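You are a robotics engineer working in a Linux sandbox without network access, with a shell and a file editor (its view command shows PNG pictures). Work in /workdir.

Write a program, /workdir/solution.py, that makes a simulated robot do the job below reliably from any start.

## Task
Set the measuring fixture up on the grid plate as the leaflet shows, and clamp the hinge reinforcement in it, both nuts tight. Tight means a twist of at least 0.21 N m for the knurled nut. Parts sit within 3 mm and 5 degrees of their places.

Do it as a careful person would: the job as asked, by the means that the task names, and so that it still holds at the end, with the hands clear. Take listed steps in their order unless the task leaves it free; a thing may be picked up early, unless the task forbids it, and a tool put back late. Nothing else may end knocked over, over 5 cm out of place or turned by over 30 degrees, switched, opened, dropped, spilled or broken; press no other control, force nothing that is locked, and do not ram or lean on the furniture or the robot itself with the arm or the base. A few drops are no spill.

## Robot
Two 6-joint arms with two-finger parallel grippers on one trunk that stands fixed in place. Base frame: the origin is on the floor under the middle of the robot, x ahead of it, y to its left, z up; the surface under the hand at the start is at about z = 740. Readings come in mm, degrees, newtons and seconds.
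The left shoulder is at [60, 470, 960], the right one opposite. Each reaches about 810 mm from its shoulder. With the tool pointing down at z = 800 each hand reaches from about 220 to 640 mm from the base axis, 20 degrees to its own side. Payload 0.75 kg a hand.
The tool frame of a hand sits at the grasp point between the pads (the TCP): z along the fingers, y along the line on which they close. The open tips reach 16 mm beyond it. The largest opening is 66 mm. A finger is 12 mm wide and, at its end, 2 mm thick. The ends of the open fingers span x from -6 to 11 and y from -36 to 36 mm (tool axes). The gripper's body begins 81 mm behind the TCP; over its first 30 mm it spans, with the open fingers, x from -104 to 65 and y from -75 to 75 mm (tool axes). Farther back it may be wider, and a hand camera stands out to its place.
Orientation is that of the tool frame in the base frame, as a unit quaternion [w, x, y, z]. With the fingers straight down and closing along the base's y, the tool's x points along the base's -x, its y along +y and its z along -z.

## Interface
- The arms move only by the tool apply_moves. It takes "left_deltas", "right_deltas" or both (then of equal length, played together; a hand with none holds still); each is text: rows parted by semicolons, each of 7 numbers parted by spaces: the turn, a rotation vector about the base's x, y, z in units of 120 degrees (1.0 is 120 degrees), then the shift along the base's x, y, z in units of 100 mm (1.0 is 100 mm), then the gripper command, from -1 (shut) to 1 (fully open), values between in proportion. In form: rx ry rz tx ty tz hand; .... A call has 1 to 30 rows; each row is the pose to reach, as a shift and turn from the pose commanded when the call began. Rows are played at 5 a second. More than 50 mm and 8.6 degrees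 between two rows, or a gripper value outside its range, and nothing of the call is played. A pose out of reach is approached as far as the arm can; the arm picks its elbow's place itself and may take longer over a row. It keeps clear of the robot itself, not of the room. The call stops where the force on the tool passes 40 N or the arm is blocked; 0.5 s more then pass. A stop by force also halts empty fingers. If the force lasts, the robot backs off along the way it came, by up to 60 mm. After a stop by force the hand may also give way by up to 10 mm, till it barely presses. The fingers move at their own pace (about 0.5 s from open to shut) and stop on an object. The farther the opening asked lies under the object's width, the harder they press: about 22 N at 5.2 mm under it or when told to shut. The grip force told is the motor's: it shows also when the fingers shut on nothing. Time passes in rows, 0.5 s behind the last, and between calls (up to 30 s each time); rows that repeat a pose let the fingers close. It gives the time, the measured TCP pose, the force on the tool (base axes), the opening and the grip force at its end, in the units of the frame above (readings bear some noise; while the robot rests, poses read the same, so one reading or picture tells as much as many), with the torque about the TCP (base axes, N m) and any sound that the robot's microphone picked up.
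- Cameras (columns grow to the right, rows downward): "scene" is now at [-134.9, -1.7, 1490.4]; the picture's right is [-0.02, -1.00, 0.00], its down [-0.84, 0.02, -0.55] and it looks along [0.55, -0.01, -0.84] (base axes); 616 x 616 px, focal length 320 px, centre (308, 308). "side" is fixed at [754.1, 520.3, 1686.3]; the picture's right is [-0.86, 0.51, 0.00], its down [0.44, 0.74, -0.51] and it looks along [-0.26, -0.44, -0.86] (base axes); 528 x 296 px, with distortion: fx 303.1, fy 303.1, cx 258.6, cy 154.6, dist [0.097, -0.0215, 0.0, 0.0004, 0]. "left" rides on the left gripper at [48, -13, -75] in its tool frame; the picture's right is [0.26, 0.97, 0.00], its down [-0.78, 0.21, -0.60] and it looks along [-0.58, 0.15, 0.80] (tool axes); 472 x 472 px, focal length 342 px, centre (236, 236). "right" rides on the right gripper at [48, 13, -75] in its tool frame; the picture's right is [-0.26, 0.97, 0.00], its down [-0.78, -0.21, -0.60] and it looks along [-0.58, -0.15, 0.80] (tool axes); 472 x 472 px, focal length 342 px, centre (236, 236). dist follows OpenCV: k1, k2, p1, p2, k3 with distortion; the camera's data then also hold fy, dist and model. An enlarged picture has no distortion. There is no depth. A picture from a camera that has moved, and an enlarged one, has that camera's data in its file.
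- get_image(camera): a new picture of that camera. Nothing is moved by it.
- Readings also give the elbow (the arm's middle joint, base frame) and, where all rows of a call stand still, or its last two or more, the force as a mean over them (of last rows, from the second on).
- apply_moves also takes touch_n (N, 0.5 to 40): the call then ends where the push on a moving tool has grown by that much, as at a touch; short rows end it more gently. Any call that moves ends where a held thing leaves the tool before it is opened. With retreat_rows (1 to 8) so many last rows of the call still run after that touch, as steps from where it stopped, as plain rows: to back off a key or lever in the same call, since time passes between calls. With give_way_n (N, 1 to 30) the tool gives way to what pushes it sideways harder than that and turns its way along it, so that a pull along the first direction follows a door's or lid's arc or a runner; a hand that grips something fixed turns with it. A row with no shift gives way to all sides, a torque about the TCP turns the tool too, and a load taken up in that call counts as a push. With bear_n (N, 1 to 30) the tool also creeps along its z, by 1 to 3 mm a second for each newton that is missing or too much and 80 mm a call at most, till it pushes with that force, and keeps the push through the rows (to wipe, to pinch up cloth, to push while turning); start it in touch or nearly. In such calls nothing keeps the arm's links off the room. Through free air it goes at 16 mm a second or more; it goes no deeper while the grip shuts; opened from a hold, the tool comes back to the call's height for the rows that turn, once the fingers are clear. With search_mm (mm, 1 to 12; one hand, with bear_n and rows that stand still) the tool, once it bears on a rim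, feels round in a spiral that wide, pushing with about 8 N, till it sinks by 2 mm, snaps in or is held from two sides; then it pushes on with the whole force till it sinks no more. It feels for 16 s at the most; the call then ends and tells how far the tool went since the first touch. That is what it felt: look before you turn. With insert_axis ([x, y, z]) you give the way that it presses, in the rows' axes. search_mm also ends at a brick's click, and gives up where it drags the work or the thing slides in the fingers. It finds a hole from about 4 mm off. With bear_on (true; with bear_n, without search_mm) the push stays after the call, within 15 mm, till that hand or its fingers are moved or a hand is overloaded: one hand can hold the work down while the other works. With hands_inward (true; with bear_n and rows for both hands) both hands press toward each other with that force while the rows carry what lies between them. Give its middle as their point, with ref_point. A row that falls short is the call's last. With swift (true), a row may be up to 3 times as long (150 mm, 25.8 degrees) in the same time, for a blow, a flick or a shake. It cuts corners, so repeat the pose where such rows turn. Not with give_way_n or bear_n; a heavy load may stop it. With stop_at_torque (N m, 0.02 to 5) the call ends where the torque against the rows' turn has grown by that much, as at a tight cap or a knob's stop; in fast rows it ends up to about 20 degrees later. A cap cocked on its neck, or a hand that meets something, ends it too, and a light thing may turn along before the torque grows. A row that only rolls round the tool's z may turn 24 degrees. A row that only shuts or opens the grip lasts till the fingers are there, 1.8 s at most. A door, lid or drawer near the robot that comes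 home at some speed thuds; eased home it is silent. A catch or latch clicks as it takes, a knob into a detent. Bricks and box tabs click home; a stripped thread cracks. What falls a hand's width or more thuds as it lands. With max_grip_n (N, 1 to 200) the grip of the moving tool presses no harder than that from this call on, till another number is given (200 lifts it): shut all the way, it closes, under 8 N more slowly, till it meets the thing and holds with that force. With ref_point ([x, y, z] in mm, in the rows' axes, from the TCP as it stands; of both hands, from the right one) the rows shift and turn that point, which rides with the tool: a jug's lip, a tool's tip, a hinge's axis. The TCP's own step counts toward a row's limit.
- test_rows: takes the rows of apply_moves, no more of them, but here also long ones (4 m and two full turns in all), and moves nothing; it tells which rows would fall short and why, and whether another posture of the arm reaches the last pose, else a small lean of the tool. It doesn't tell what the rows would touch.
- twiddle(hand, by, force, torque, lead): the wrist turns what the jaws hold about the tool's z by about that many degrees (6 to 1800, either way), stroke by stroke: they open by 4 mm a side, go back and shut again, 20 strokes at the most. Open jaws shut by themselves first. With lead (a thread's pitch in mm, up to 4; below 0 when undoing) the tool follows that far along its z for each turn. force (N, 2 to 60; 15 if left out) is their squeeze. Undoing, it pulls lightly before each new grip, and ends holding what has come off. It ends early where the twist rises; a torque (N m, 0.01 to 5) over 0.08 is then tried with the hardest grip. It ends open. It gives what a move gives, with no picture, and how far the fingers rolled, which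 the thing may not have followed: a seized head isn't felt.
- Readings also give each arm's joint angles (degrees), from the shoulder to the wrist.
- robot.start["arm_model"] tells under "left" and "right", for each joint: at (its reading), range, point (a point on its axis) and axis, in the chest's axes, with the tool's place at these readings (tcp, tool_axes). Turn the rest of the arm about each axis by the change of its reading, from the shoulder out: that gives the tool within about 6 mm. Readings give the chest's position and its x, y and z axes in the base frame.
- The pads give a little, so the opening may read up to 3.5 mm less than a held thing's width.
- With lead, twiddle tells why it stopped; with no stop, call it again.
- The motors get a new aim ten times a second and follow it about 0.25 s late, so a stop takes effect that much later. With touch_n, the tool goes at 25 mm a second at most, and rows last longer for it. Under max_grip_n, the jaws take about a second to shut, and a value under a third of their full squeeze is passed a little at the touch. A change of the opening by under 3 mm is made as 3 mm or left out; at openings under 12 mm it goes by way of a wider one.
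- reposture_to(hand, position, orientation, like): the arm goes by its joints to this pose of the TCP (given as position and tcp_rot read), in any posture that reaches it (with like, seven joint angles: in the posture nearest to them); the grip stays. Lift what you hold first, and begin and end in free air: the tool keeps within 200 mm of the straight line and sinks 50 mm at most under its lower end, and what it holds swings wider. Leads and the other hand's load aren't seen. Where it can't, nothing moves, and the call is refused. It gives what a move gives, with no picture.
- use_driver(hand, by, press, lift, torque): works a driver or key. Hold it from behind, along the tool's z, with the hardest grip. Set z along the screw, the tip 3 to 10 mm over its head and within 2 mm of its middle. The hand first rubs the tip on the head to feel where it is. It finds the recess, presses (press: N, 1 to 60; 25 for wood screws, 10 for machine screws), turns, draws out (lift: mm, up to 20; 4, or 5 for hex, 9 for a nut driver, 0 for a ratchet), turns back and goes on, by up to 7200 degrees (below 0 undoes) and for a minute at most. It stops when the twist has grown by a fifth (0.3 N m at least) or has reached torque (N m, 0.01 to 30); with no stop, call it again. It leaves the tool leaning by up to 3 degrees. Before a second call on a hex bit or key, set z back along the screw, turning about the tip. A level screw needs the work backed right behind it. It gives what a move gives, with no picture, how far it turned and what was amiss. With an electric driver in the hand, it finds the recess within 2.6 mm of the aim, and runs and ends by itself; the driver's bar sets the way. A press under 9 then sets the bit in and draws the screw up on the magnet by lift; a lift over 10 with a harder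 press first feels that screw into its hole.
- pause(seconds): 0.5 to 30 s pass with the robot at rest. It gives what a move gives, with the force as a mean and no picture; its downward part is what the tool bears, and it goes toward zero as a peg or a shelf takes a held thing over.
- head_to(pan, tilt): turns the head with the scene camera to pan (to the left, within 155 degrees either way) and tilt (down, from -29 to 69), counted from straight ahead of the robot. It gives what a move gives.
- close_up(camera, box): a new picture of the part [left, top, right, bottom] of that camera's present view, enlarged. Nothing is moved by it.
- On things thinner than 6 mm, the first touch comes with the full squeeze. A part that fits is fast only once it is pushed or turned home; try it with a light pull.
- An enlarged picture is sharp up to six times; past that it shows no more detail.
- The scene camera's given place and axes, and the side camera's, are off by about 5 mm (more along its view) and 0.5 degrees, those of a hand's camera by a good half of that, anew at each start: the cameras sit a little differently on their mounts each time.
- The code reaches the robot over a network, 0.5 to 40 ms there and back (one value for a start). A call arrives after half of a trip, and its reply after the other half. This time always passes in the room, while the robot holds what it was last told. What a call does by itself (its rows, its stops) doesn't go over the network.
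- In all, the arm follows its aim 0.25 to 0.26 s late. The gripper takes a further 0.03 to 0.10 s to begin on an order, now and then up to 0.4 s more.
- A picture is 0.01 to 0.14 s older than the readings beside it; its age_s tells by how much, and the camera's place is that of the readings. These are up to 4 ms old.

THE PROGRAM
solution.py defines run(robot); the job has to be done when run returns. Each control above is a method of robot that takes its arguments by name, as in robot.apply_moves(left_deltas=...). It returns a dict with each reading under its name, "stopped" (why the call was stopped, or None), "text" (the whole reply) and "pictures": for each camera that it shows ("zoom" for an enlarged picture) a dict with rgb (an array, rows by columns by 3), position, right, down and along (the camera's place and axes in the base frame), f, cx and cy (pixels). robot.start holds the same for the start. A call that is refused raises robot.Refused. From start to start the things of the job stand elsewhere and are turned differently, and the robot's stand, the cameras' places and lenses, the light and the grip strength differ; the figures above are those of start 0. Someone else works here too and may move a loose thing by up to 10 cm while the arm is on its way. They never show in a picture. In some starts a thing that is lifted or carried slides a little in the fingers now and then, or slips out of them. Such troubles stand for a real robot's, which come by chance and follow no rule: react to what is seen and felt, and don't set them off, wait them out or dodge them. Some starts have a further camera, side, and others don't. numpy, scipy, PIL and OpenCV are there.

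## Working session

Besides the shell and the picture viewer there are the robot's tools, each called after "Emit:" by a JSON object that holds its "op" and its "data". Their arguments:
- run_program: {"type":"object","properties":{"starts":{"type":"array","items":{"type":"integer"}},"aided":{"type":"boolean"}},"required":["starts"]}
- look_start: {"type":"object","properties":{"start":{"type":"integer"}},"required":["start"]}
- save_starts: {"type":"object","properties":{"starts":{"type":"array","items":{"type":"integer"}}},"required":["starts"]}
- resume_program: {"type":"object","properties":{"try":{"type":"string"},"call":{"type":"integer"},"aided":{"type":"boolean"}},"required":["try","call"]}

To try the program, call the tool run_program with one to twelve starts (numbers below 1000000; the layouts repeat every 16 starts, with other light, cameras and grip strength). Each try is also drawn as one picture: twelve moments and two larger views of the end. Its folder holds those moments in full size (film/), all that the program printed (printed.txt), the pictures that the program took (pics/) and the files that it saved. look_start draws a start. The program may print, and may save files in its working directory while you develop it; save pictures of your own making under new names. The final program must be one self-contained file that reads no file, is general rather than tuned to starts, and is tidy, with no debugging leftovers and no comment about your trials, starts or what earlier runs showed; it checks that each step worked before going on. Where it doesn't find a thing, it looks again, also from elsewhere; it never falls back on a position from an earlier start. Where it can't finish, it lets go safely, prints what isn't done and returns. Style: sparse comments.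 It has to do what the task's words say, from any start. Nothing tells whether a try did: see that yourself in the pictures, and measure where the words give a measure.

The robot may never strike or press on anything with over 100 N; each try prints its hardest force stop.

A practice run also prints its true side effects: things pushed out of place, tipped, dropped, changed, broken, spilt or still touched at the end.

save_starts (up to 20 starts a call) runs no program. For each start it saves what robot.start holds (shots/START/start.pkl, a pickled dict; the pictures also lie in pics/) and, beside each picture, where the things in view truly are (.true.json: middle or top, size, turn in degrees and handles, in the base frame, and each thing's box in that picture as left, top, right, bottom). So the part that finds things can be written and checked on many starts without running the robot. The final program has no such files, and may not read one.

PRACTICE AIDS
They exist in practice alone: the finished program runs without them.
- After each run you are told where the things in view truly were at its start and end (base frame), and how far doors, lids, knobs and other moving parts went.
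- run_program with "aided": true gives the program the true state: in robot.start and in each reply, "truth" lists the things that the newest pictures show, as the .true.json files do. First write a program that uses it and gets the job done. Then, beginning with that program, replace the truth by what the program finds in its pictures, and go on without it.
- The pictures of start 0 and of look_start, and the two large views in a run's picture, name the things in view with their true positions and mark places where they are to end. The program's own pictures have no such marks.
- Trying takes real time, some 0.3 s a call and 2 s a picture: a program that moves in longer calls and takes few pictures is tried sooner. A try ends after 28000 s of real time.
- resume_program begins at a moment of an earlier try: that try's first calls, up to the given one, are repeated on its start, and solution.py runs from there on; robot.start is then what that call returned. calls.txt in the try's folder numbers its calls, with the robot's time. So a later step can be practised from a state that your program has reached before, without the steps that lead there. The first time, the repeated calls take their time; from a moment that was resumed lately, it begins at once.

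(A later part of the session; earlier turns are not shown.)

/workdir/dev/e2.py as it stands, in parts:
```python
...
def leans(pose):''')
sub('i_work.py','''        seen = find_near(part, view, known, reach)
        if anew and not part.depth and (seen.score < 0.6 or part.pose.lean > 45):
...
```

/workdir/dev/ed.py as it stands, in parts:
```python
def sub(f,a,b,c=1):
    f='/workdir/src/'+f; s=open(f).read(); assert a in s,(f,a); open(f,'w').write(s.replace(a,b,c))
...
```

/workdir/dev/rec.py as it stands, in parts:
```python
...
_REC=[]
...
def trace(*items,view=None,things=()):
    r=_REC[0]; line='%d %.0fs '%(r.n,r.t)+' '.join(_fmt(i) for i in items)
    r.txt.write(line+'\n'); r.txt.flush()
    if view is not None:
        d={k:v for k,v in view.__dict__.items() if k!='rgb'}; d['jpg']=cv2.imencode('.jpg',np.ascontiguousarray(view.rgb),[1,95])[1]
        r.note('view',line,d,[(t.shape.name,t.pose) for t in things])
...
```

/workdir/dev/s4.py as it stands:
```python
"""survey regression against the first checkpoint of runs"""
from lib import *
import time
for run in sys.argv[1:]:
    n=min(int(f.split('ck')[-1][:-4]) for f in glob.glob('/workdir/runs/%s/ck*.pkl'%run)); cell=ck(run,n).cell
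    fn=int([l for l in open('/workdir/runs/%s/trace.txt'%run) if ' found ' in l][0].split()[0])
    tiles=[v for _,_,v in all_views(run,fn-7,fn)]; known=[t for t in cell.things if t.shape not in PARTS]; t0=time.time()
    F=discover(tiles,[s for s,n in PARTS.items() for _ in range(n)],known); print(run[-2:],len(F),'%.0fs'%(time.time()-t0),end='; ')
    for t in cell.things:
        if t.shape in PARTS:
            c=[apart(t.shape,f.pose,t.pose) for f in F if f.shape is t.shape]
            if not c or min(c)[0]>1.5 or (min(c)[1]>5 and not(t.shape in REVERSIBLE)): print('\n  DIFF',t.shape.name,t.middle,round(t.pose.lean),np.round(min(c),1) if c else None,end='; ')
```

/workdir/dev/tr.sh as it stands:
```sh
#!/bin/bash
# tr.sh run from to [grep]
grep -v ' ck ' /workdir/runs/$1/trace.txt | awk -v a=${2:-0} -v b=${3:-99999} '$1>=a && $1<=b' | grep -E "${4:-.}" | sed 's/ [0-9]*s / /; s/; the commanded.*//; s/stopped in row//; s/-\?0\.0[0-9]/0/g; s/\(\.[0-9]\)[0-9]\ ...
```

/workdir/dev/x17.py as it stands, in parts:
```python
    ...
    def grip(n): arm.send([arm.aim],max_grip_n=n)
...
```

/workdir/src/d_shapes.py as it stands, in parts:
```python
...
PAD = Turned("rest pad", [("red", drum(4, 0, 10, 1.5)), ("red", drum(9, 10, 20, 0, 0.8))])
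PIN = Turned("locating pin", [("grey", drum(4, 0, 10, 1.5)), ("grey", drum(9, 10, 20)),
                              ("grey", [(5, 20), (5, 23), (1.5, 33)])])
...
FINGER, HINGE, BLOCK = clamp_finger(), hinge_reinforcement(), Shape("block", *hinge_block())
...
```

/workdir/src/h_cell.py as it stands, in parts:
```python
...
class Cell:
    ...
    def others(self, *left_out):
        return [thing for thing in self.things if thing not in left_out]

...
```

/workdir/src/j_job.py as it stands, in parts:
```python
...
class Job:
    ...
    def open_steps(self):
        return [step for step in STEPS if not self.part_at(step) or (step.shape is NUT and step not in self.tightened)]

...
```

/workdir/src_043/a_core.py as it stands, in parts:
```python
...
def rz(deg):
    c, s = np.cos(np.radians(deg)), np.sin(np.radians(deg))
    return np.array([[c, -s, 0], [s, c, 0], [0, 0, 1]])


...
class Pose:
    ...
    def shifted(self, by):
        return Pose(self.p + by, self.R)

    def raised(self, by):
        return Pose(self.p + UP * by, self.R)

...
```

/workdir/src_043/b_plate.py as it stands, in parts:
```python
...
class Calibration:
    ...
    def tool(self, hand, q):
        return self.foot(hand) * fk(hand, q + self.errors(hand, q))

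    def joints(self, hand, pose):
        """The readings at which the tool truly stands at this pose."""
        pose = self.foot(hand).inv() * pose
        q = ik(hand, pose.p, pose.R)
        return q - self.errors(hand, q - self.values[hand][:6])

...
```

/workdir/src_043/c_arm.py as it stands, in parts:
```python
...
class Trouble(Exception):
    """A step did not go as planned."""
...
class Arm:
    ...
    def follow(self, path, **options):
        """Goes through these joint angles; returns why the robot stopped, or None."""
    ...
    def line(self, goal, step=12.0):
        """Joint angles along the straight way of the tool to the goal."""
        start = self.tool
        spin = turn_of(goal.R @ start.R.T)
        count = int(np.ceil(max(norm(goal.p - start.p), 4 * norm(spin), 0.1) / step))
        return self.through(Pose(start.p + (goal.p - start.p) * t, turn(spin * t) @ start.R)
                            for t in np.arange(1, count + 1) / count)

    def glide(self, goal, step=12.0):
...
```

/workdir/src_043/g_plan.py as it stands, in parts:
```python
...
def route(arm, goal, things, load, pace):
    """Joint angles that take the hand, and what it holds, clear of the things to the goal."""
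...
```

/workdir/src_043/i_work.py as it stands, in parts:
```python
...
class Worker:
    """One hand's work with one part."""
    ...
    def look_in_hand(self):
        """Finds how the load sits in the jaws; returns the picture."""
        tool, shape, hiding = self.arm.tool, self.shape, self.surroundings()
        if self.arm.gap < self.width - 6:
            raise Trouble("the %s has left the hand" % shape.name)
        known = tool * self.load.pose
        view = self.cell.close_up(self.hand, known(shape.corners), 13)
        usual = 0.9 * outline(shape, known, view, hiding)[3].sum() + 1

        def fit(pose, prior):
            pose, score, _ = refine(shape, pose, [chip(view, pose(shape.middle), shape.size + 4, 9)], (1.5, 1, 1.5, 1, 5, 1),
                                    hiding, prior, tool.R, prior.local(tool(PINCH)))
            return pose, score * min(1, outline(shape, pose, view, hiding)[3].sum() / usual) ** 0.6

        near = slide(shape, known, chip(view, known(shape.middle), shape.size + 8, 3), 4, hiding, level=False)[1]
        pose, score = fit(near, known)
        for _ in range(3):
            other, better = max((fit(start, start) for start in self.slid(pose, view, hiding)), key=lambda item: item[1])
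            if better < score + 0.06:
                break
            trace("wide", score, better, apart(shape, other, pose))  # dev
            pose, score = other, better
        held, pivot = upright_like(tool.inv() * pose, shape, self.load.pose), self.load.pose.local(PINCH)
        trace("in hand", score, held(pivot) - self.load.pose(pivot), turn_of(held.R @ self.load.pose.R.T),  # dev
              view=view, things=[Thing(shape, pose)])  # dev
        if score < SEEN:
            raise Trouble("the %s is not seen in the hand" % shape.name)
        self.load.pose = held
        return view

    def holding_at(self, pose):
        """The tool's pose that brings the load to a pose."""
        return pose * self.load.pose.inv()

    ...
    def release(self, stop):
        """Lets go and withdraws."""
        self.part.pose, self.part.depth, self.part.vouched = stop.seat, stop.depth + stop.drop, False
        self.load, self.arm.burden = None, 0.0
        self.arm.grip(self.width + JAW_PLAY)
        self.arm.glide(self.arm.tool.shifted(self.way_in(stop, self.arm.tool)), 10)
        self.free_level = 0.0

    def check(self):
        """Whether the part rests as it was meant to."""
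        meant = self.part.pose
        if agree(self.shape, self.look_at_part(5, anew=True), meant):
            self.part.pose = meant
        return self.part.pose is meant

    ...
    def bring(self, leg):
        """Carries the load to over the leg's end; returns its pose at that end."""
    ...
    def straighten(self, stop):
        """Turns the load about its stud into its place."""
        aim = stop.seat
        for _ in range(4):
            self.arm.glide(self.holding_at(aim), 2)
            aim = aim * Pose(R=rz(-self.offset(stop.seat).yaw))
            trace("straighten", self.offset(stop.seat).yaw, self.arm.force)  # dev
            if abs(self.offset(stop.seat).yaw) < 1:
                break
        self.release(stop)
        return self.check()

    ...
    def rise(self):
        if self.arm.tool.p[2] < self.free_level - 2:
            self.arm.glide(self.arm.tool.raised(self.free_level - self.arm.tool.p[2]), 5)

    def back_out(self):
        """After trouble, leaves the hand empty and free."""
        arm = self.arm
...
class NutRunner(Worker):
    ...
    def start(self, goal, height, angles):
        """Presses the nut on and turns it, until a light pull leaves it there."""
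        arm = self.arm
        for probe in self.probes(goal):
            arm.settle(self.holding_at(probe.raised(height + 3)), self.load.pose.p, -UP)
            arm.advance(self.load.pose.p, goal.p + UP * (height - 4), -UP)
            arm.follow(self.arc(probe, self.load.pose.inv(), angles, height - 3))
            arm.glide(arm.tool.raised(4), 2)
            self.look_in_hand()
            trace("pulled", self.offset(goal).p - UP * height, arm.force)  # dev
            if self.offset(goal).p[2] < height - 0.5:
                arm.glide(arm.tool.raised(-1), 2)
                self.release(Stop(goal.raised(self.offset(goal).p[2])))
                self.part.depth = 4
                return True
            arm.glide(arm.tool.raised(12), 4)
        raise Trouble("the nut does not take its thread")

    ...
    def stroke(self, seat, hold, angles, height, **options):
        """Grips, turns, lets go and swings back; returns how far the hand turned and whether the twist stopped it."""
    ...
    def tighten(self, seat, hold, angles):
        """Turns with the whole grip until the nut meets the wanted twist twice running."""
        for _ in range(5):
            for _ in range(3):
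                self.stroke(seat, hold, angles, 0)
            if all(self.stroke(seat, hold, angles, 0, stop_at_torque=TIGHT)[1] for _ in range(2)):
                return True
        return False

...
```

```bash
cd /workdir && cat dev/ed.py && cat > dev/e11.py <<'E'
from ed import *
sub('i_work.py','''            arm.glide(arm.tool.raised(4), 2)
            self.look_in_hand()
            trace("pulled"''','''            arm.follow(arm.line(arm.tool.raised(4), 2))
            self.look_in_hand()
            trace("pulled"''')
sub('i_work.py','''            self.arm.glide(self.arm.tool.raised(self.free_level - self.arm.tool.p[2]), 5)
''','''            self.arm.glide(self.arm.tool.raised(self.free_level - self.arm.tool.p[2]), 5)
        if self.arm.tool.p[2] < self.free_level - 12:
            raise Trouble("the %s hand is held back" % self.hand)
''')
sub('i_work.py','''            for _ in range(3):
                self.stroke(seat, hold, angles, 0)''','''            for _ in range(4):
                self.stroke(seat, hold, angles, 0)''')
sub('i_work.py','''        for _ in range(5):
            for _ in range(4):''','''        for _ in range(4):
            for _ in range(4):''')
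E
cd dev && python3 e11.py && cd .. && cat > dev/x18.py <<'E'
_rng=np.random.default_rng(int(_tm.time()*1e6)%1000003); _place=Worker.place; _carry=Worker.carry; _left=dict(throw=2,slip=1,hinge=1)
class Done(Exception): pass
def _truth(tag,shape):
    T=_REC[0].last.get('truth') or []
    trace('TRUE',tag,[(np.array(t['centre']),t.get('tilt')) for t in T if t['name']==shape.name])
def place(self,leg):
    stop,arm=leg.stop,self.arm
    kind='throw' if self.shape in (PAD,PIN) else 'hinge' if self.shape is HINGE else None
    if not kind or not stop.drop or not _left[kind] or _rng.random()>(0.45 if kind=='throw' else 0.5): return _place(self,leg)
    goal=self.bring(leg)
    off=rz(_rng.uniform(0,360))[:,0]*(_rng.uniform(7,26) if kind=='throw' else _rng.uniform(5,16))
    arm.glide(self.holding_at(goal.raised(stop.depth+16).shifted(off)),6)
    if kind=='hinge': arm.glide(self.holding_at(goal.raised(stop.depth+4).shifted(off)),4)
    _left[kind]-=1; trace('INJECT',kind,self.shape.name,goal.p+off,off)
    arm.grip(self.width+25); self.release(stop); _truth('after',self.shape)
    return self.check()
def carry(self,goal,depth):
    if _left['slip'] and self.shape is not HINGE and _rng.random()<0.1:
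        self.free_level=0.0; arm=self.arm
        path=route(arm,arm.joints(self.holding_at(goal.raised(depth+16))),self.cell.others(self.part),self.load,24)
        k=int(len(path)*_rng.uniform(0.1,0.95))+1; arm.follow(path[:k]); _left['slip']-=1
        trace('INJECT','slip',self.shape.name,arm.tool.p); arm.grip(self.width+15); arm.grip(0); _truth('after',self.shape)
    return _carry(self,goal,depth)
Worker.place=place; Worker.carry=carry
_stock=Job.take_stock
def take_stock(self):
    _stock(self)
    if self.open_steps()[0].shape is FINGER or _tm.time()-_REC[0].t0>3000: raise Done
Job.take_stock=take_stock
_run=run
def run(robot):
    try: _run(robot)
    except Done: print('done',_REC[0].n)
E
python3 dev/build.py rec.py x18.py && python3 dev/lint.py | head; cd dev; timeout 550 python3 s4.py $(cd ../runs; ls -d 043_*) 2>&1 | cut -c1-150 | tail -30
```

```text
def sub(f,a,b,c=1):
    f='/workdir/src/'+f; s=open(f).read(); assert a in s,(f,a); open(f,'w').write(s.replace(a,b,c))
def cut(f,a,b,new):
    f='/workdir/src/'+f; s=open(f).read(); i=s.index(a); j=s.index(b,i) if b else len(s); open(f,'w').write(s[:i]+new+s[j:])
2940 lines
unused local at in pose_information
unused local pair in hinge_reinforcement
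unused local top in hinge_reinforcement
unused local smooth in chip
unused local shows in colour_match
unused local tone in colour_match
unused local tips in leanings
unused local pivot in find_hinge
unused local turns in find_hinge
unused local possible in explain
44 17 19s; 45 17 8s; 46 17 8s; 47 17 8s; 48 17 13s; 49 17 7s; 50 17 7s; 51 17 15s; 52 17 8s; 53 17 8s; 54 17 15s; 55 17 20s; 
```

Emit:
{"op": "run_program", "data": {"starts": [16,17,18,19,21,22,23,24,28,29,30,31], "aided": true}}

```text
start 16: the program ran to its end; ended at 1075 s after 739 calls; force stops 0; side effects: none; picture: runs/046_start16/film.png
truly, at the start (base frame, mm): short gold column middle [726.0, 356.0, 762.0], turned 174.0 degrees; locating pin middle [376.0, 129.0, 757.0], turned -74.0 degrees; short gold column middle [688.0, 270.0, 762.0], turned 30.0 degrees; rest pad middle [588.0, 386.0, 750.0], turned 179.0 degrees; tall blue column middle [542.0, 160.0, 772.0], turned -159.0 degrees; locating pin middle [432.0, 390.0, 757.0], turned -25.0 degrees; tall blue column middle [518.0, 214.0, 772.0], turned -121.0 degrees; rest pad middle [413.0, 14.0, 750.0], turned 127.0 degrees; reference sphere middle [281.0, 222.0, 776.0], turned -102.0 degrees; reference sphere middle [278.0, 139.0, 776.0], turned -32.0 degrees; hinge reinforcement middle [580.0, -472.0, 755.0], turned 84.0 degrees; short black spacer middle [392.0, -200.0, 761.0], turned -140.0 degrees; clamp finger middle [463.0, -251.0, 745.0], turned 115.0 degrees; long white spacer middle [283.0, -97.0, 771.0], turned -120.0 degrees; clamp finger middle [721.0, -328.0, 745.0], turned -61.0 degrees; knurled nut middle [484.0, -372.0, 748.0], turned 100.0 degrees
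truly, at the end (base frame, mm): short gold column middle [555.0, 45.0, 768.0], turned 144.0 degrees; locating pin middle [505.0, -105.0, 816.0], turned 0.0 degrees; short gold column middle [505.0, 45.0, 768.0], turned -10.0 degrees; rest pad middle [554.0, 45.0, 790.0], turned 157.0 degrees; tall blue column middle [555.0, -105.0, 778.0], turned 169.0 degrees; locating pin middle [504.0, 45.0, 796.0], turned -7.0 degrees; tall blue column middle [505.0, -105.0, 778.0], turned -55.0 degrees; rest pad middle [555.0, -105.0, 810.0], turned 94.0 degrees; reference sphere middle [281.0, 222.0, 776.0], turned -102.0 degrees; reference sphere middle [278.0, 139.0, 776.0], turned -32.0 degrees; hinge reinforcement middle [529.0, -30.0, 815.0], turned -90.0 degrees; short black spacer middle [605.0, 46.0, 781.0], turned -10.0 degrees; clamp finger middle [463.0, -251.0, 745.0], turned 115.0 degrees; long white spacer middle [605.0, -105.0, 791.0], turned 161.0 degrees; clamp finger middle [721.0, -328.0, 745.0], turned -61.0 degrees; knurled nut middle [484.0, -372.0, 748.0], turned 100.0 degrees
done 739

start 17: the program ran to its end; ended at 828 s after 624 calls; force stops 0; side effects: none; picture: runs/046_start17/film.png
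truly, at the start (base frame, mm): short gold column middle [260.0, 504.0, 762.0], turned 70.0 degrees; locating pin middle [514.0, 607.0, 757.0], turned -169.0 degrees; short gold column middle [508.0, 438.0, 762.0], turned -88.0 degrees; rest pad middle [395.0, 191.0, 750.0], turned 44.0 degrees; tall blue column middle [738.0, 509.0, 772.0], turned 49.0 degrees; locating pin middle [401.0, 444.0, 757.0], turned 1.0 degrees; tall blue column middle [690.0, 478.0, 772.0], turned -82.0 degrees; rest pad middle [358.0, 186.0, 750.0], turned -144.0 degrees; reference sphere middle [710.0, 316.0, 776.0], turned -170.0 degrees; reference sphere middle [697.0, 263.0, 776.0], turned -135.0 degrees; hinge reinforcement middle [626.0, -122.0, 755.0], turned -14.0 degrees; short black spacer middle [381.0, 87.0, 761.0], turned 73.0 degrees; clamp finger middle [394.0, -171.0, 745.0], turned -23.0 degrees; long white spacer middle [641.0, 49.0, 771.0], turned 156.0 degrees; clamp finger middle [364.0, -87.0, 745.0], turned -140.0 degrees; knurled nut middle [476.0, -244.0, 748.0], turned 94.0 degrees
truly, at the end (base frame, mm): short gold column middle [555.0, 245.0, 768.0], turned 39.0 degrees; locating pin middle [505.0, 245.0, 796.0], turned -164.0 degrees; short gold column middle [505.0, 245.0, 768.0], turned -124.0 degrees; rest pad middle [555.0, 245.0, 790.0], turned 54.0 degrees; tall blue column middle [505.0, 95.0, 778.0], turned 38.0 degrees; locating pin middle [505.0, 95.0, 816.0], turned 110.0 degrees; tall blue column middle [555.0, 95.0, 778.0], turned -123.0 degrees; rest pad middle [555.0, 95.0, 810.0], turned 176.0 degrees; reference sphere middle [710.0, 316.0, 776.0], turned -170.0 degrees; reference sphere middle [697.0, 263.0, 776.0], turned -135.0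 degrees; hinge reinforcement middle [530.0, 170.0, 815.0], turned -90.0 degrees; short black spacer middle [605.0, 246.0, 781.0], turned 103.0 degrees; clamp finger middle [394.0, -171.0, 745.0], turned -23.0 degrees; long white spacer middle [605.0, 96.0, 791.0], turned -153.0 degrees; clamp finger middle [364.0, -87.0, 745.0], turned -140.0 degrees; knurled nut middle [476.0, -244.0, 748.0], turned 94.0 degrees
done 624

start 18: the program ran to its end; ended at 943 s after 685 calls; force stops 0; side effects: none; picture: runs/046_start18/film.png
truly, at the start (base frame, mm): short gold column middle [749.0, 346.0, 762.0], turned -12.0 degrees; locating pin middle [452.0, 515.0, 749.0], turned -172.0 degrees; short gold column middle [360.0, 295.0, 762.0], turned -90.0 degrees; rest pad middle [353.0, 412.0, 750.0], turned -76.0 degrees; tall blue column middle [324.0, 155.0, 772.0], turned -90.0 degrees; locating pin middle [568.0, 233.0, 757.0], turned -25.0 degrees; tall blue column middle [308.0, 222.0, 772.0], turned 164.0 degrees; reference sphere middle [547.0, 301.0, 751.0], turned -176.0 degrees; reference sphere middle [748.0, 288.0, 776.0], turned 117.0 degrees; hinge reinforcement middle [617.0, -255.0, 755.0], turned -147.0 degrees; short black spacer middle [551.0, -125.0, 761.0], turned 51.0 degrees; clamp finger middle [403.0, -167.0, 745.0], turned -165.0 degrees; long white spacer middle [499.0, -387.0, 771.0], turned 66.0 degrees; clamp finger middle [436.0, -343.0, 745.0], turned -17.0 degrees; knurled nut middle [350.0, -22.0, 748.0], turned -154.0 degrees; knurled nut middle [457.0, -256.0, 748.0], turned 167.0 degrees
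truly, at the end (base frame, mm): short gold column middle [555.0, 145.0, 768.0], turned -3.0 degrees; locating pin middle [505.0, 145.0, 796.0], turned -34.0 degrees; short gold column middle [505.0, 146.0, 768.0], turned -101.0 degrees; tall blue column middle [555.0, -5.0, 778.0], turned -106.0 degrees; locating pin middle [505.0, -5.0, 817.0], turned -5.0 degrees; tall blue column middle [505.0, -5.0, 778.0], turned 48.0 degrees; reference sphere middle [547.0, 301.0, 751.0], turned -176.0 degrees; reference sphere middle [748.0, 288.0, 776.0], turned 117.0 degrees; hinge reinforcement middle [530.0, 70.0, 815.0], turned -90.0 degrees; short black spacer middle [605.0, 146.0, 781.0], turned 130.0 degrees; clamp finger middle [403.0, -167.0, 745.0], turned -165.0 degrees; long white spacer middle [605.0, -5.0, 791.0], turned -166.0 degrees; clamp finger middle [436.0, -343.0, 745.0], turned -17.0 degrees; knurled nut middle [350.0, -22.0, 748.0], turned -154.0 degrees; knurled nut middle [457.0, -256.0, 748.0], turned 167.0 degrees; pin holder middle [460.0, 370.0, 751.0], turned -90.0 degrees
done 685

start 19: the program ran to its end; ended at 1625 s after 912 calls; force stops 0; side effects: none; picture: runs/046_start19/film.png
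truly, at the start (base frame, mm): short gold column middle [388.0, 56.0, 762.0], turned -31.0 degrees; locating pin middle [679.0, 129.0, 757.0], turned 66.0 degrees; short gold column middle [519.0, 376.0, 762.0], turned 169.0 degrees; rest pad middle [398.0, 344.0, 750.0], turned 173.0 degrees; tall blue column middle [409.0, 150.0, 772.0], turned -136.0 degrees; locating pin middle [697.0, 175.0, 757.0], turned -11.0 degrees; tall blue column middle [653.0, 367.0, 772.0], turned -6.0 degrees; rest pad middle [668.0, 283.0, 750.0], turned 98.0 degrees; reference sphere middle [677.0, -38.0, 776.0], turned 75.0 degrees; reference sphere middle [271.0, 12.0, 776.0], turned 103.0 degrees; hinge reinforcement middle [677.0, -470.0, 755.0], turned 89.0 degrees; short black spacer middle [430.0, -269.0, 761.0], turned 119.0 degrees; clamp finger middle [463.0, -472.0, 745.0], turned -101.0 degrees; long white spacer middle [322.0, -170.0, 771.0], turned 18.0 degrees; clamp finger middle [483.0, -333.0, 745.0], turned -131.0 degrees; knurled nut middle [321.0, -85.0, 748.0], turned 165.0 degrees
truly, at the end (base frame, mm): short gold column middle [505.0, -5.0, 768.0], turned -12.0 degrees; locating pin middle [505.0, -5.0, 796.0], turned -1.0 degrees; short gold column middle [552.0, -8.0, 776.0], turned -99.0 degrees; tall blue column middle [505.0, -155.0, 778.0], turned 124.0 degrees; locating pin middle [584.0, -121.0, 769.0], turned 26.0 degrees; tall blue column middle [555.0, -155.0, 778.0], turned -65.0 degrees; rest pad middle [555.0, -155.0, 810.0], turned 36.0 degrees; reference sphere middle [677.0, -38.0, 776.0], turned 75.0 degrees; reference sphere middle [271.0, 12.0, 776.0], turned 103.0 degrees; hinge reinforcement middle [677.0, -470.0, 755.0],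 turned 89.0 degrees; short black spacer middle [430.0, -269.0, 761.0], turned 119.0 degrees; clamp finger middle [463.0, -472.0, 745.0], turned -101.0 degrees; long white spacer middle [322.0, -170.0, 771.0], turned 18.0 degrees; clamp finger middle [483.0, -333.0, 745.0], turned -131.0 degrees; knurled nut middle [321.0, -85.0, 748.0], turned 165.0 degrees; knurled nut middle [528.0, -552.0, 748.0], turned 29.0 degrees
Not done: the right locating pin is not in its place.
Not done: the left black spacer is not in its place.
Not done: the right white spacer is not in its place.
Not done: the hinge reinforcement is not in its place.
Not done: the left clamp finger is not in its place.
Not done: the right clamp finger is not in its place.
Not done: the left knurled nut is not in its place.
Not done: the right knurled nut is not in its place.
Not done: the left reference sphere is not in its place.
Not done: the right reference sphere is not in its place.
The last trouble: no way was found to take the locating pin.

start 21: the program ran to its end; ended at 1247 s after 879 calls; force stops 7, the hardest at 40 N; side effects: none; picture: runs/046_start21/film.png
truly, at the start (base frame, mm): short gold column middle [418.0, 409.0, 762.0], turned 129.0 degrees; locating pin middle [503.0, 372.0, 757.0], turned -22.0 degrees; short gold column middle [523.0, 318.0, 762.0], turned -23.0 degrees; rest pad middle [504.0, 182.0, 750.0], turned -174.0 degrees; tall blue column middle [703.0, 171.0, 772.0], turned 22.0 degrees; locating pin middle [656.0, 122.0, 757.0], turned 26.0 degrees; tall blue column middle [400.0, 251.0, 772.0], turned -44.0 degrees; rest pad middle [719.0, 328.0, 750.0], turned 20.0 degrees; reference sphere middle [375.0, 82.0, 776.0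], turned 55.0 degrees; reference sphere middle [632.0, 377.0, 776.0], turned -19.0 degrees; hinge reinforcement middle [630.0, -307.0, 755.0], turned -85.0 degrees; short black spacer middle [487.0, -381.0, 761.0], turned 51.0 degrees; clamp finger middle [287.0, -128.0, 745.0], turned 154.0 degrees; long white spacer middle [294.0, -313.0, 771.0], turned 116.0 degrees; clamp finger middle [502.0, -298.0, 745.0], turned 159.0 degrees; knurled nut middle [680.0, -501.0, 748.0], turned 52.0 degrees
truly, at the end (base frame, mm): short gold column middle [555.0, 45.0, 768.0], turned -112.0 degrees; short gold column middle [505.0, 45.0, 768.0], turned -34.0 degrees; rest pad middle [555.0, -105.0, 810.0], turned -157.0 degrees; tall blue column middle [555.0, -105.0, 778.0], turned -11.0 degrees; locating pin middle [505.0, -105.0, 816.0], turned -67.0 degrees; tall blue column middle [505.0, -105.0, 778.0], turned 170.0 degrees; reference sphere middle [375.0, 82.0, 776.0], turned 55.0 degrees; reference sphere middle [632.0, 377.0, 776.0], turned -19.0 degrees; hinge reinforcement middle [530.0, -31.0, 815.0], turned -90.0 degrees; short black spacer middle [605.0, 45.0, 781.0], turned 162.0 degrees; clamp finger middle [287.0, -128.0, 745.0], turned 154.0 degrees; long white spacer middle [606.0, -105.0, 791.0], turned -90.0 degrees; clamp finger middle [502.0, -298.0, 745.0], turned 159.0 degrees; knurled nut middle [680.0, -501.0, 748.0], turned 52.0 degrees; knurled nut middle [434.0, -234.0, 748.0], turned 77.0 degrees; pin holder middle [460.0, 270.0, 751.0], turned -90.0 degrees
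done 879

start 22: the program ran to its end; ended at 1107 s after 743 calls; force stops 0; side effects: none; picture: runs/046_start22/film.png
truly, at the start (base frame, mm): short gold column middle [512.0, 262.0, 762.0], turned -139.0 degrees; locating pin middle [502.0, 426.0, 757.0], turned 91.0 degrees; short gold column middle [332.0, 437.0, 762.0], turned -156.0 degrees; rest pad middle [358.0, 352.0, 750.0], turned 117.0 degrees; tall blue column middle [393.0, 452.0, 772.0], turned 66.0 degrees; locating pin middle [372.0, 303.0, 757.0], turned 155.0 degrees; tall blue column middle [706.0, 260.0, 772.0], turned -133.0 degrees; rest pad middle [678.0, 211.0, 750.0], turned -112.0 degrees; reference sphere middle [454.0, 553.0, 776.0], turned 34.0 degrees; reference sphere middle [463.0, 230.0, 776.0], turned -114.0 degrees; hinge reinforcement middle [660.0, -259.0, 755.0], turned 93.0 degrees; short black spacer middle [305.0, -225.0, 761.0], turned -102.0 degrees; clamp finger middle [524.0, -381.0, 745.0], turned 104.0 degrees; long white spacer middle [683.0, -108.0, 771.0], turned -105.0 degrees; clamp finger middle [337.0, -17.0, 745.0], turned 23.0 degrees; knurled nut middle [350.0, 85.0, 748.0], turned -45.0 degrees
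truly, at the end (base frame, mm): short gold column middle [505.0, 145.0, 768.0], turned -170.0 degrees; locating pin middle [505.0, 145.0, 796.0], turned 134.0 degrees; short gold column middle [555.0, 145.0, 768.0], turned -105.0 degrees; rest pad middle [555.0, -5.0, 810.0], turned 155.0 degrees; tall blue column middle [505.0, -5.0, 778.0], turned 9.0 degrees; locating pin middle [506.0, -5.0, 816.0], turned -41.0 degrees; tall blue column middle [555.0, -5.0, 778.0], turned -147.0 degrees; rest pad middle [555.0, 145.0, 790.0], turned -101.0 degrees; reference sphere middle [454.0, 553.0, 776.0], turned 34.0 degrees; reference sphere middle [352.0, -128.0, 776.0], turned -168.0 degrees; hinge reinforcement middle [531.0, 70.0, 815.0], turned -90.0 degrees; short black spacer middle [606.0, 145.0, 781.0], turned -54.0 degrees; clamp finger middle [524.0, -381.0, 745.0], turned 104.0 degrees; long white spacer middle [605.0, -5.0, 791.0], turned -90.0 degrees; clamp finger middle [337.0, -17.0, 745.0], turned 23.0 degrees; knurled nut middle [350.0, 85.0, 748.0], turned -45.0 degrees
done 743

start 23: the program ran to its end; ended at 718 s after 521 calls; force stops 0; side effects: none; picture: runs/046_start23/film.png
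truly, at the start (base frame, mm): short gold column middle [583.0, 333.0, 762.0], turned 53.0 degrees; locating pin middle [404.0, 155.0, 757.0], turned 178.0 degrees; short gold column middle [369.0, -181.0, 762.0], turned 138.0 degrees; rest pad middle [701.0, 249.0, 750.0], turned -106.0 degrees; tall blue column middle [556.0, 70.0, 772.0], turned -27.0 degrees; locating pin middle [408.0, -77.0, 757.0], turned -143.0 degrees; tall blue column middle [326.0, -40.0, 772.0], turned 150.0 degrees; rest pad middle [400.0, 323.0, 750.0], turned 42.0 degrees; reference sphere middle [682.0, -97.0, 776.0], turned 131.0 degrees; reference sphere middle [306.0, 209.0, 776.0], turned 143.0 degrees; hinge reinforcement middle [621.0, -490.0, 755.0], turned 106.0 degrees; short black spacer middle [485.0, -617.0, 761.0], turned 39.0 degrees; clamp finger middle [351.0, -269.0, 745.0], turned -17.0 degrees; long white spacer middle [401.0, -335.0, 771.0], turned -33.0 degrees; clamp finger middle [421.0, -498.0, 745.0], turned 51.0 degrees; knurled nut middle [606.0, -318.0, 748.0], turned -148.0 degrees
truly, at the end (base frame, mm): short gold column middle [555.0, -55.0, 768.0], turned 95.0 degrees; short gold column middle [505.0, -55.0, 768.0], turned 98.0 degrees; tall blue column middle [505.0, -205.0, 778.0], turned -125.0 degrees; locating pin middle [505.0, -205.0, 816.0], turned -153.0 degrees; tall blue column middle [555.0, -205.0, 778.0], turned 120.0 degrees; reference sphere middle [682.0, -97.0, 776.0], turned 131.0 degrees; reference sphere middle [306.0, 209.0, 776.0], turned 143.0 degrees; hinge reinforcement middle [530.0, -131.0, 815.0], turned -90.0 degrees; short black spacer middle [605.0, -54.0, 781.0], turned 0.0 degrees; clamp finger middle [351.0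, -269.0, 745.0], turned -17.0 degrees; long white spacer middle [604.0, -205.0, 791.0], turned 18.0 degrees; clamp finger middle [421.0, -498.0, 745.0], turned 51.0 degrees; knurled nut middle [606.0, -318.0, 748.0], turned -148.0 degrees; knurled nut middle [518.0, -386.0, 748.0], turned 49.0 degrees
done 521

start 24: the program ran to its end; ended at 1566 s after 897 calls; force stops 0; side effects: none; picture: runs/046_start24/film.png
truly, at the start (base frame, mm): short gold column middle [355.0, 161.0, 762.0], turned 157.0 degrees; locating pin middle [417.0, 187.0, 757.0], turned -32.0 degrees; short gold column middle [398.0, 275.0, 762.0], turned -169.0 degrees; rest pad middle [439.0, 231.0, 750.0], turned -128.0 degrees; tall blue column middle [434.0, 504.0, 772.0], turned -84.0 degrees; locating pin middle [369.0, 74.0, 757.0], turned 124.0 degrees; tall blue column middle [715.0, 310.0, 772.0], turned 103.0 degrees; rest pad middle [397.0, -16.0, 750.0], turned 93.0 degrees; reference sphere middle [720.0, 360.0, 776.0], turned 116.0 degrees; reference sphere middle [536.0, 439.0, 776.0], turned 98.0 degrees; hinge reinforcement middle [598.0, -294.0, 755.0], turned -72.0 degrees; short black spacer middle [552.0, -103.0, 761.0], turned 166.0 degrees; clamp finger middle [330.0, -25.0, 745.0], turned 121.0 degrees; long white spacer middle [231.0, -236.0, 771.0], turned 13.0 degrees; clamp finger middle [318.0, -137.0, 745.0], turned 173.0 degrees; knurled nut middle [401.0, -342.0, 748.0], turned -152.0 degrees
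truly, at the end (base frame, mm): short gold column middle [505.0, 145.0, 768.0], turned 169.0 degrees; locating pin middle [455.0, 195.0, 763.0], turned -170.0 degrees; short gold column middle [555.0, 145.0, 768.0], turned -78.0 degrees; rest pad middle [555.0, 145.0, 790.0], turned -126.0 degrees; tall blue column middle [505.0, -5.0, 778.0], turned 16.0 degrees; locating pin middle [369.0, 74.0, 757.0], turned 124.0 degrees; tall blue column middle [555.0, -5.0, 778.0], turned 72.0 degrees; rest pad middle [555.0, -5.0, 810.0], turned 13.0 degrees; reference sphere middle [720.0, 360.0, 776.0], turned 116.0 degrees; reference sphere middle [536.0, 439.0, 776.0], turned 98.0 degrees; hinge reinforcement middle [598.0, -294.0, 755.0], turned -72.0 degrees; short black spacer middle [552.0, -103.0, 761.0], turned 166.0 degrees; clamp finger middle [330.0, -25.0, 745.0], turned 121.0 degrees; long white spacer middle [231.0, -236.0, 771.0], turned 13.0 degrees; clamp finger middle [318.0, -137.0, 745.0], turned 173.0 degrees; knurled nut middle [401.0, -342.0, 748.0], turned -152.0 degrees
done 897

start 28: the program ran to its end; ended at 1745 s after 982 calls; force stops 5, the hardest at 40 N; side effects: none; picture: runs/046_start28/film.png
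truly, at the start (base frame, mm): short gold column middle [743.0, 401.0, 762.0], turned -72.0 degrees; locating pin middle [423.0, 152.0, 757.0], turned 122.0 degrees; short gold column middle [371.0, 108.0, 751.0], turned -89.0 degrees; rest pad middle [497.0, 268.0, 750.0], turned 44.0 degrees; tall blue column middle [267.0, 183.0, 772.0], turned 84.0 degrees; locating pin middle [363.0, 46.0, 757.0], turned -116.0 degrees; tall blue column middle [576.0, 432.0, 772.0], turned 48.0 degrees; rest pad middle [397.0, 391.0, 750.0], turned -95.0 degrees; reference sphere middle [394.0, 342.0, 776.0], turned 12.0 degrees; reference sphere middle [670.0, 114.0, 776.0], turned -146.0 degrees; hinge reinforcement middle [631.0, -262.0, 755.0], turned 101.0 degrees; short black spacer middle [371.0, -186.0, 761.0], turned 23.0 degrees; clamp finger middle [314.0, -235.0, 745.0], turned -82.0 degrees; long white spacer middle [430.0, -311.0, 771.0], turned -163.0 degrees; clamp finger middle [561.0, -444.0, 745.0], turned 81.0 degrees; knurled nut middle [485.0, -302.0, 748.0], turned 158.0 degrees
truly, at the end (base frame, mm): short gold column middle [555.0, 45.0, 768.0], turned 37.0 degrees; locating pin middle [505.0, 45.0, 796.0], turned 62.0 degrees; short gold column middle [505.0, 45.0, 768.0], turned -169.0 degrees; tall blue column middle [555.0, -105.0, 778.0], turned 2.0 degrees; locating pin middle [198.0, -151.0, 749.0], turned 22.0 degrees; tall blue column middle [505.0, -105.0, 778.0], turned 48.0 degrees; rest pad middle [555.0, -105.0, 810.0], turned 102.0 degrees; reference sphere middle [394.0, 342.0, 776.0], turned 12.0 degrees; reference sphere middle [670.0, 114.0, 776.0], turned -146.0 degrees; hinge reinforcement middle [332.0, 80.0, 755.0],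 turned -111.0 degrees; short black spacer middle [606.0, 45.0, 781.0], turned 18.0 degrees; clamp finger middle [314.0, -235.0, 745.0], turned -82.0 degrees; long white spacer middle [606.0, -105.0, 791.0], turned -90.0 degrees; clamp finger middle [561.0, -444.0, 745.0], turned 81.0 degrees; knurled nut middle [485.0, -302.0, 748.0], turned 158.0 degrees; knurled nut middle [572.0, -497.0, 748.0], turned -82.0 degrees
done 982

start 29: the program ran to its end; ended at 872 s after 644 calls; force stops 0; side effects: none; picture: runs/046_start29/film.png
truly, at the start (base frame, mm): short gold column middle [520.0, 416.0, 762.0], turned 35.0 degrees; locating pin middle [358.0, 202.0, 749.0], turned 89.0 degrees; short gold column middle [330.0, 342.0, 762.0], turned 61.0 degrees; rest pad middle [449.0, 243.0, 750.0], turned -47.0 degrees; tall blue column middle [499.0, 252.0, 751.0], turned -4.0 degrees; locating pin middle [701.0, 401.0, 757.0], turned 115.0 degrees; tall blue column middle [471.0, 512.0, 772.0], turned -33.0 degrees; reference sphere middle [565.0, 497.0, 776.0], turned 30.0 degrees; reference sphere middle [516.0, 508.0, 776.0], turned 103.0 degrees; hinge reinforcement middle [634.0, -326.0, 755.0], turned 172.0 degrees; short black spacer middle [418.0, -138.0, 761.0], turned 98.0 degrees; clamp finger middle [533.0, -189.0, 745.0], turned 38.0 degrees; long white spacer middle [353.0, 30.0, 771.0], turned -59.0 degrees; clamp finger middle [284.0, -81.0, 745.0], turned 122.0 degrees; knurled nut middle [509.0, -434.0, 748.0], turned 0.0 degrees; knurled nut middle [656.0, -171.0, 748.0], turned 170.0 degrees
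truly, at the end (base frame, mm): short gold column middle [555.0, 146.0, 768.0], turned 4.0 degrees; locating pin middle [505.0, -5.0, 816.0], turned 87.0 degrees; short gold column middle [505.0, 145.0, 768.0], turned 54.0 degrees; rest pad middle [555.0, 146.0, 790.0], turned -77.0 degrees; tall blue column middle [555.0, -5.0, 778.0], turned 170.0 degrees; locating pin middle [505.0, 146.0, 796.0], turned 66.0 degrees; tall blue column middle [505.0, -5.0, 778.0], turned -22.0 degrees; reference sphere middle [565.0, 497.0, 776.0], turned 30.0 degrees; reference sphere middle [516.0, 508.0, 776.0], turned 103.0 degrees; hinge reinforcement middle [530.0, 71.0, 815.0], turned -90.0 degrees; short black spacer middle [605.0, 146.0, 781.0], turned 89.0 degrees; clamp finger middle [533.0, -189.0, 745.0], turned 38.0 degrees; long white spacer middle [605.0, -5.0, 791.0], turned -20.0 degrees; clamp finger middle [284.0, -81.0, 745.0], turned 122.0 degrees; knurled nut middle [509.0, -434.0, 748.0], turned 0.0 degrees; knurled nut middle [656.0, -171.0, 748.0], turned 170.0 degrees
done 644

start 30: the program ran to its end; ended at 1756 s after 1160 calls; force stops 0; side effects: none; picture: runs/046_start30/film.png
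truly, at the start (base frame, mm): short gold column middle [389.0, 71.0, 762.0], turned -16.0 degrees; locating pin middle [626.0, 363.0, 757.0], turned 68.0 degrees; short gold column middle [370.0, -23.0, 762.0], turned -18.0 degrees; rest pad middle [482.0, 368.0, 750.0], turned -165.0 degrees; tall blue column middle [737.0, 171.0, 772.0], turned 93.0 degrees; locating pin middle [506.0, -5.0, 766.0], turned -172.0 degrees; tall blue column middle [637.0, 98.0, 772.0], turned -27.0 degrees; rest pad middle [395.0, -170.0, 750.0], turned 34.0 degrees; reference sphere middle [760.0, 218.0, 776.0], turned 102.0 degrees; reference sphere middle [403.0, 294.0, 776.0], turned -69.0 degrees; hinge reinforcement middle [671.0, -448.0, 755.0], turned 62.0 degrees; short black spacer middle [628.0, -284.0, 761.0], turned 110.0 degrees; clamp finger middle [445.0, -381.0, 745.0], turned -135.0 degrees; long white spacer middle [401.0, -126.0, 771.0], turned 61.0 degrees; clamp finger middle [542.0, -347.0, 745.0], turned -145.0 degrees; knurled nut middle [303.0, -139.0, 748.0], turned -90.0 degrees
truly, at the end (base frame, mm): short gold column middle [555.0, -5.0, 768.0], turned -17.0 degrees; locating pin middle [505.0, -6.0, 796.0], turned 8.0 degrees; short gold column middle [505.0, -5.0, 768.0], turned -49.0 degrees; rest pad middle [555.0, -5.0, 790.0], turned -95.0 degrees; tall blue column middle [505.0, -155.0, 778.0], turned 102.0 degrees; locating pin middle [183.0, -615.0, 749.0], turned 64.0 degrees; tall blue column middle [555.0, -155.0, 778.0], turned -50.0 degrees; rest pad middle [555.0, -155.0, 810.0], turned -103.0 degrees; reference sphere middle [760.0, 218.0, 776.0], turned 102.0 degrees; reference sphere middle [403.0, 294.0, 776.0], turned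 -69.0 degrees; hinge reinforcement middle [671.0, -448.0, 755.0], turned 62.0 degrees; short black spacer middle [628.0, -284.0, 761.0], turned 110.0 degrees; clamp finger middle [445.0, -381.0, 745.0], turned -135.0 degrees; long white spacer middle [325.0, 151.0, 771.0], turned 162.0 degrees; clamp finger middle [542.0, -347.0, 745.0], turned -145.0 degrees; knurled nut middle [303.0, -139.0, 748.0], turned -90.0 degrees
done 1160

start 31: the program ran to its end; ended at 1185 s after 917 calls; force stops 0; side effects: none; picture: runs/046_start31/film.png
truly, at the start (base frame, mm): short gold column middle [289.0, 102.0, 762.0], turned -33.0 degrees; locating pin middle [389.0, 105.0, 757.0], turned -80.0 degrees; short gold column middle [378.0, 15.0, 762.0], turned 59.0 degrees; rest pad middle [676.0, 204.0, 750.0], turned -110.0 degrees; tall blue column middle [620.0, 310.0, 772.0], turned -5.0 degrees; locating pin middle [350.0, -29.0, 757.0], turned 70.0 degrees; tall blue column middle [503.0, 314.0, 772.0], turned 86.0 degrees; rest pad middle [584.0, 57.0, 750.0], turned -65.0 degrees; reference sphere middle [312.0, 258.0, 776.0], turned -92.0 degrees; reference sphere middle [478.0, 43.0, 776.0], turned 178.0 degrees; hinge reinforcement middle [669.0, -484.0, 755.0], turned -66.0 degrees; short black spacer middle [333.0, -564.0, 761.0], turned 160.0 degrees; clamp finger middle [460.0, -344.0, 745.0], turned -32.0 degrees; long white spacer middle [344.0, -156.0, 771.0], turned -40.0 degrees; clamp finger middle [325.0, -280.0, 745.0], turned 86.0 degrees; knurled nut middle [670.0, -299.0, 748.0], turned 85.0 degrees
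truly, at the end (base frame, mm): short gold column middle [555.0, -55.0, 768.0], turned -83.0 degrees; locating pin middle [505.0, -55.0, 796.0], turned 63.0 degrees; short gold column middle [505.0, -55.0, 768.0], turned 33.0 degrees; tall blue column middle [555.0, -205.0, 778.0], turned -34.0 degrees; locating pin middle [505.0, -205.0, 816.0], turned -164.0 degrees; tall blue column middle [505.0, -205.0, 778.0], turned -85.0 degrees; rest pad middle [555.0, -206.0, 810.0], turned -125.0 degrees; reference sphere middle [312.0, 258.0, 776.0], turned -92.0 degrees; reference sphere middle [478.0, 43.0, 776.0], turned 178.0 degrees; hinge reinforcement middle [529.0, -130.0, 815.0], turned -90.0 degrees; short black spacer middle [604.0, -55.0, 781.0], turned 20.0 degrees; clamp finger middle [460.0, -344.0, 745.0], turned -32.0 degrees; long white spacer middle [604.0, -205.0, 791.0], turned -60.0 degrees; clamp finger middle [325.0, -280.0, 745.0], turned 86.0 degrees; knurled nut middle [670.0, -299.0, 748.0], turned 85.0 degrees; knurled nut middle [704.0, -150.0, 748.0], turned -24.0 degrees
done 917
```

```bash
cd /workdir && for s in 16 17 18 21 22 23 29 31; do echo "== $s"; dev/tr.sh 046_start$s 0 9999 "INJECT|TROUBLE|STOP|searched|look around|hindrance|shove|found [0-9] " | cut -c1-110 | head -22; done
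```

```text
== 16
240 INJECT slip rest pad [597 308 834]
243 TROUBLE the rest pad has left the hand
258 found 1 0 ((rest pad [560 291 772] 180))
274 INJECT throw rest pad [567 33.5 783] [9.4 -6.8 0]
278 TROUBLE the rest pad is not where it was
293 found 1 0 ((rest pad [581 20.2 769] 90))
463 INJECT throw locating pin [497 -97.5 803] [-8.8 11.9 0]
467 TROUBLE the locating pin is not where it was
482 found 1 0 ((locating pin [570 -117 769] 90))
482 ===== shove locating pin 4.5 locating pin [-62.4 -36.0 0]
484 TROUBLE the locating pin is not where it was
499 found 1 0 ((locating pin [458 -35.1 771] 59))
511 look around [592 -139 760] 3
515 searched False locating pin [526 -116 769] 90 0.2 0
516 searched True locating pin [470 -48.4 771] 121.5 0.3 0.3
516 look around [589 -139 760] 4
520 searched False locating pin [823 389 750] 65.6 0.3 0.2
521 searched True locating pin [542 -122 773] 138.0 0.2 0.1
521 look around [589 -166 760] 5
525 searched False locating pin [563 -67.0 769] 89.7 0.5 0.4
527 TROUBLE the locating pin is not where it was
542 found 1 1 ((locating pin [472 -39.5 769] 90))
== 17
272 INJECT throw locating pin [489 238 783] [-15.6 -2.0 0]
288 found 1 0 ((locating pin [386 287 749] 90))
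307 INJECT throw locating pin [502 223 783] [-3.3 -16.9 0]
323 found 1 0 ((locating pin [475 164 769] 90))
377 TROUBLE the locating pin is not where it was
392 found 1 0 ((locating pin [445 160 769] 90))
440 found 1 0 ((locating pin [558 209 769] 90))
== 18
193 INJECT slip blue column [423 77.0 826]
196 TROUBLE the blue column has left the hand
212 found 2 0 ((rest pad [353 390 749] 90) (blue column [383 364 751] 90))
315 INJECT throw rest pad [540 15.4 803] [-16.6 19.3 0]
319 TROUBLE the rest pad is not where it was
335 found 1 0 ((rest pad [539 15.0 770] 0))
356 INJECT throw rest pad [536 -18.1 803] [-20.7 -14.3 0]
360 TROUBLE the rest pad is not where it was
376 found 1 0 ((rest pad [537 -19.0 770] 0))
== 21
334 INJECT slip rest pad [546 -102 884]
337 TROUBLE the rest pad has left the hand
352 found 1 0 ((rest pad [583 -9.8 767] 60))
352 ===== shove rest pad 5.4 rest pad [-18.4 18.4 0]
379 found 1 0 ((rest pad [574 2.8 768] 59))
475 INJECT throw locating pin [478 -106 803] [-20.2 -3.6 0]
479 TROUBLE the locating pin is not where it was
495 found 1 0 ((locating pin [477 -106 777] 0))
516 INJECT throw locating pin [500 -112 803] [1.9 -9.4 0]
520 TROUBLE the locating pin is not where it was
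535 found 1 0 ((locating pin [548 -121 777] 0))
547 look around [530 -128 760] 3
551 searched False locating pin [532 -75.6 771] 54.8 0.3 0.3
552 searched True locating pin [531 -73.8 771] 134.6 0.4 0.2
553 searched False locating pin [529 -77.2 772] 55.8 0.4 0.4
554 searched True locating pin [525 -77.4 770] 126.7 0.4 0.4
554 look around [533 -127 760] 6
558 searched False locating pin [524 -84.0 777] 0.1 0.4 0.4
559 searched True locating pin [533 -71.8 771] 69.3 0.3 0.3
560 searched False locating pin [525 -81.8 777] 0.1 0.4 0.4
561 searched True locating pin [530 -73.3 772] 134.4 0.4 0.3
561 look around [437 -167 760] 9
== 22
182 INJECT slip blue column [487 274 852]
185 TROUBLE the blue column has left the hand
201 found 2 0 ((blue column [462 286 751] 90) (reference sphere [445 262 751] 86))
309 INJECT throw rest pad [555 156 783] [-2.6 8.4 0]
432 INJECT throw locating pin [519 162 783] [11.9 14.6 0]
448 found 1 0 ((locating pin [642 276 749] 90))
448 ===== shove locating pin 7.8 locating pin [39.8 -23.0 0]
472 found 1 0 ((locating pin [572 -7.5 769] 90))
472 ===== shove locating pin 7.4 locating pin [-66.0 0 0]
474 TROUBLE the locating pin is not where it was
490 found 1 0 ((locating pin [674 252 749] 90))
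673 INJECT hinge hinge reinforcement [538 71.2 802] [5.9 -1.0 0]
677 TROUBLE the hinge reinforcement is not where it was
== 23
210 INJECT throw rest pad [565 -75.8 783] [6.4 -19.1 0]
214 TROUBLE the rest pad is not where it was
230 found 1 0 ((rest pad [566 -75.8 770] 0))
245 INJECT throw rest pad [544 -41.4 783] [-14.5 15.3 0]
249 TROUBLE the rest pad is not where it was
265 found 1 0 ((rest pad [527 -11.2 769] 90))
== 29
251 INJECT throw rest pad [544 -14.9 803] [-12.7 -9.0 0]
255 TROUBLE the rest pad is not where it was
271 found 1 0 ((rest pad [368 -28.1 747] 57))
273 TROUBLE the rest pad lies otherwise than thought
324 INJECT throw rest pad [562 -14.2 803] [5.7 -8.3 0]
328 TROUBLE the rest pad is not where it was
343 found 1 0 ((rest pad [566 -28.7 767] 58))
343 ===== shove rest pad 5.4 rest pad [-66.0 0 0]
370 found 1 0 ((rest pad [542 -21.8 768] 60))
370 ===== shove rest pad 5.8 rest pad [-69.5 -18.6 0]
372 TROUBLE the rest pad lies otherwise than thought
== 31
182 INJECT slip blue column [527 -159 826]
254 TROUBLE the blue column is not seen in the hand
256 TROUBLE again the blue column cannot be set down as it is held
257 TROUBLE again the blue column cannot be set down as it is held
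258 TROUBLE again the blue column cannot be set down as it is held
259 TROUBLE again the blue column cannot be set down as it is held
287 found 1 0 ((blue column [523 -212 771] 90))
575 TROUBLE the locating pin is not where it was
588 found 1 0 ((locating pin [370 11.1 749] 90))
604 INJECT throw locating pin [491 -59.1 783] [-11.5 0.5 0]
608 TROUBLE the locating pin is not where it was
624 found 1 0 ((locating pin [470 -55.6 769] 90))
645 INJECT throw locating pin [509 -75.9 783] [7.0 -16.3 0]
649 TROUBLE the locating pin is not where it was
664 found 1 0 ((locating pin [540 -149 769] 90))
835 INJECT hinge hinge reinforcement [532 -138 802] [4.7 -3.4 0]
839 TROUBLE the hinge reinforcement is not where it was
```

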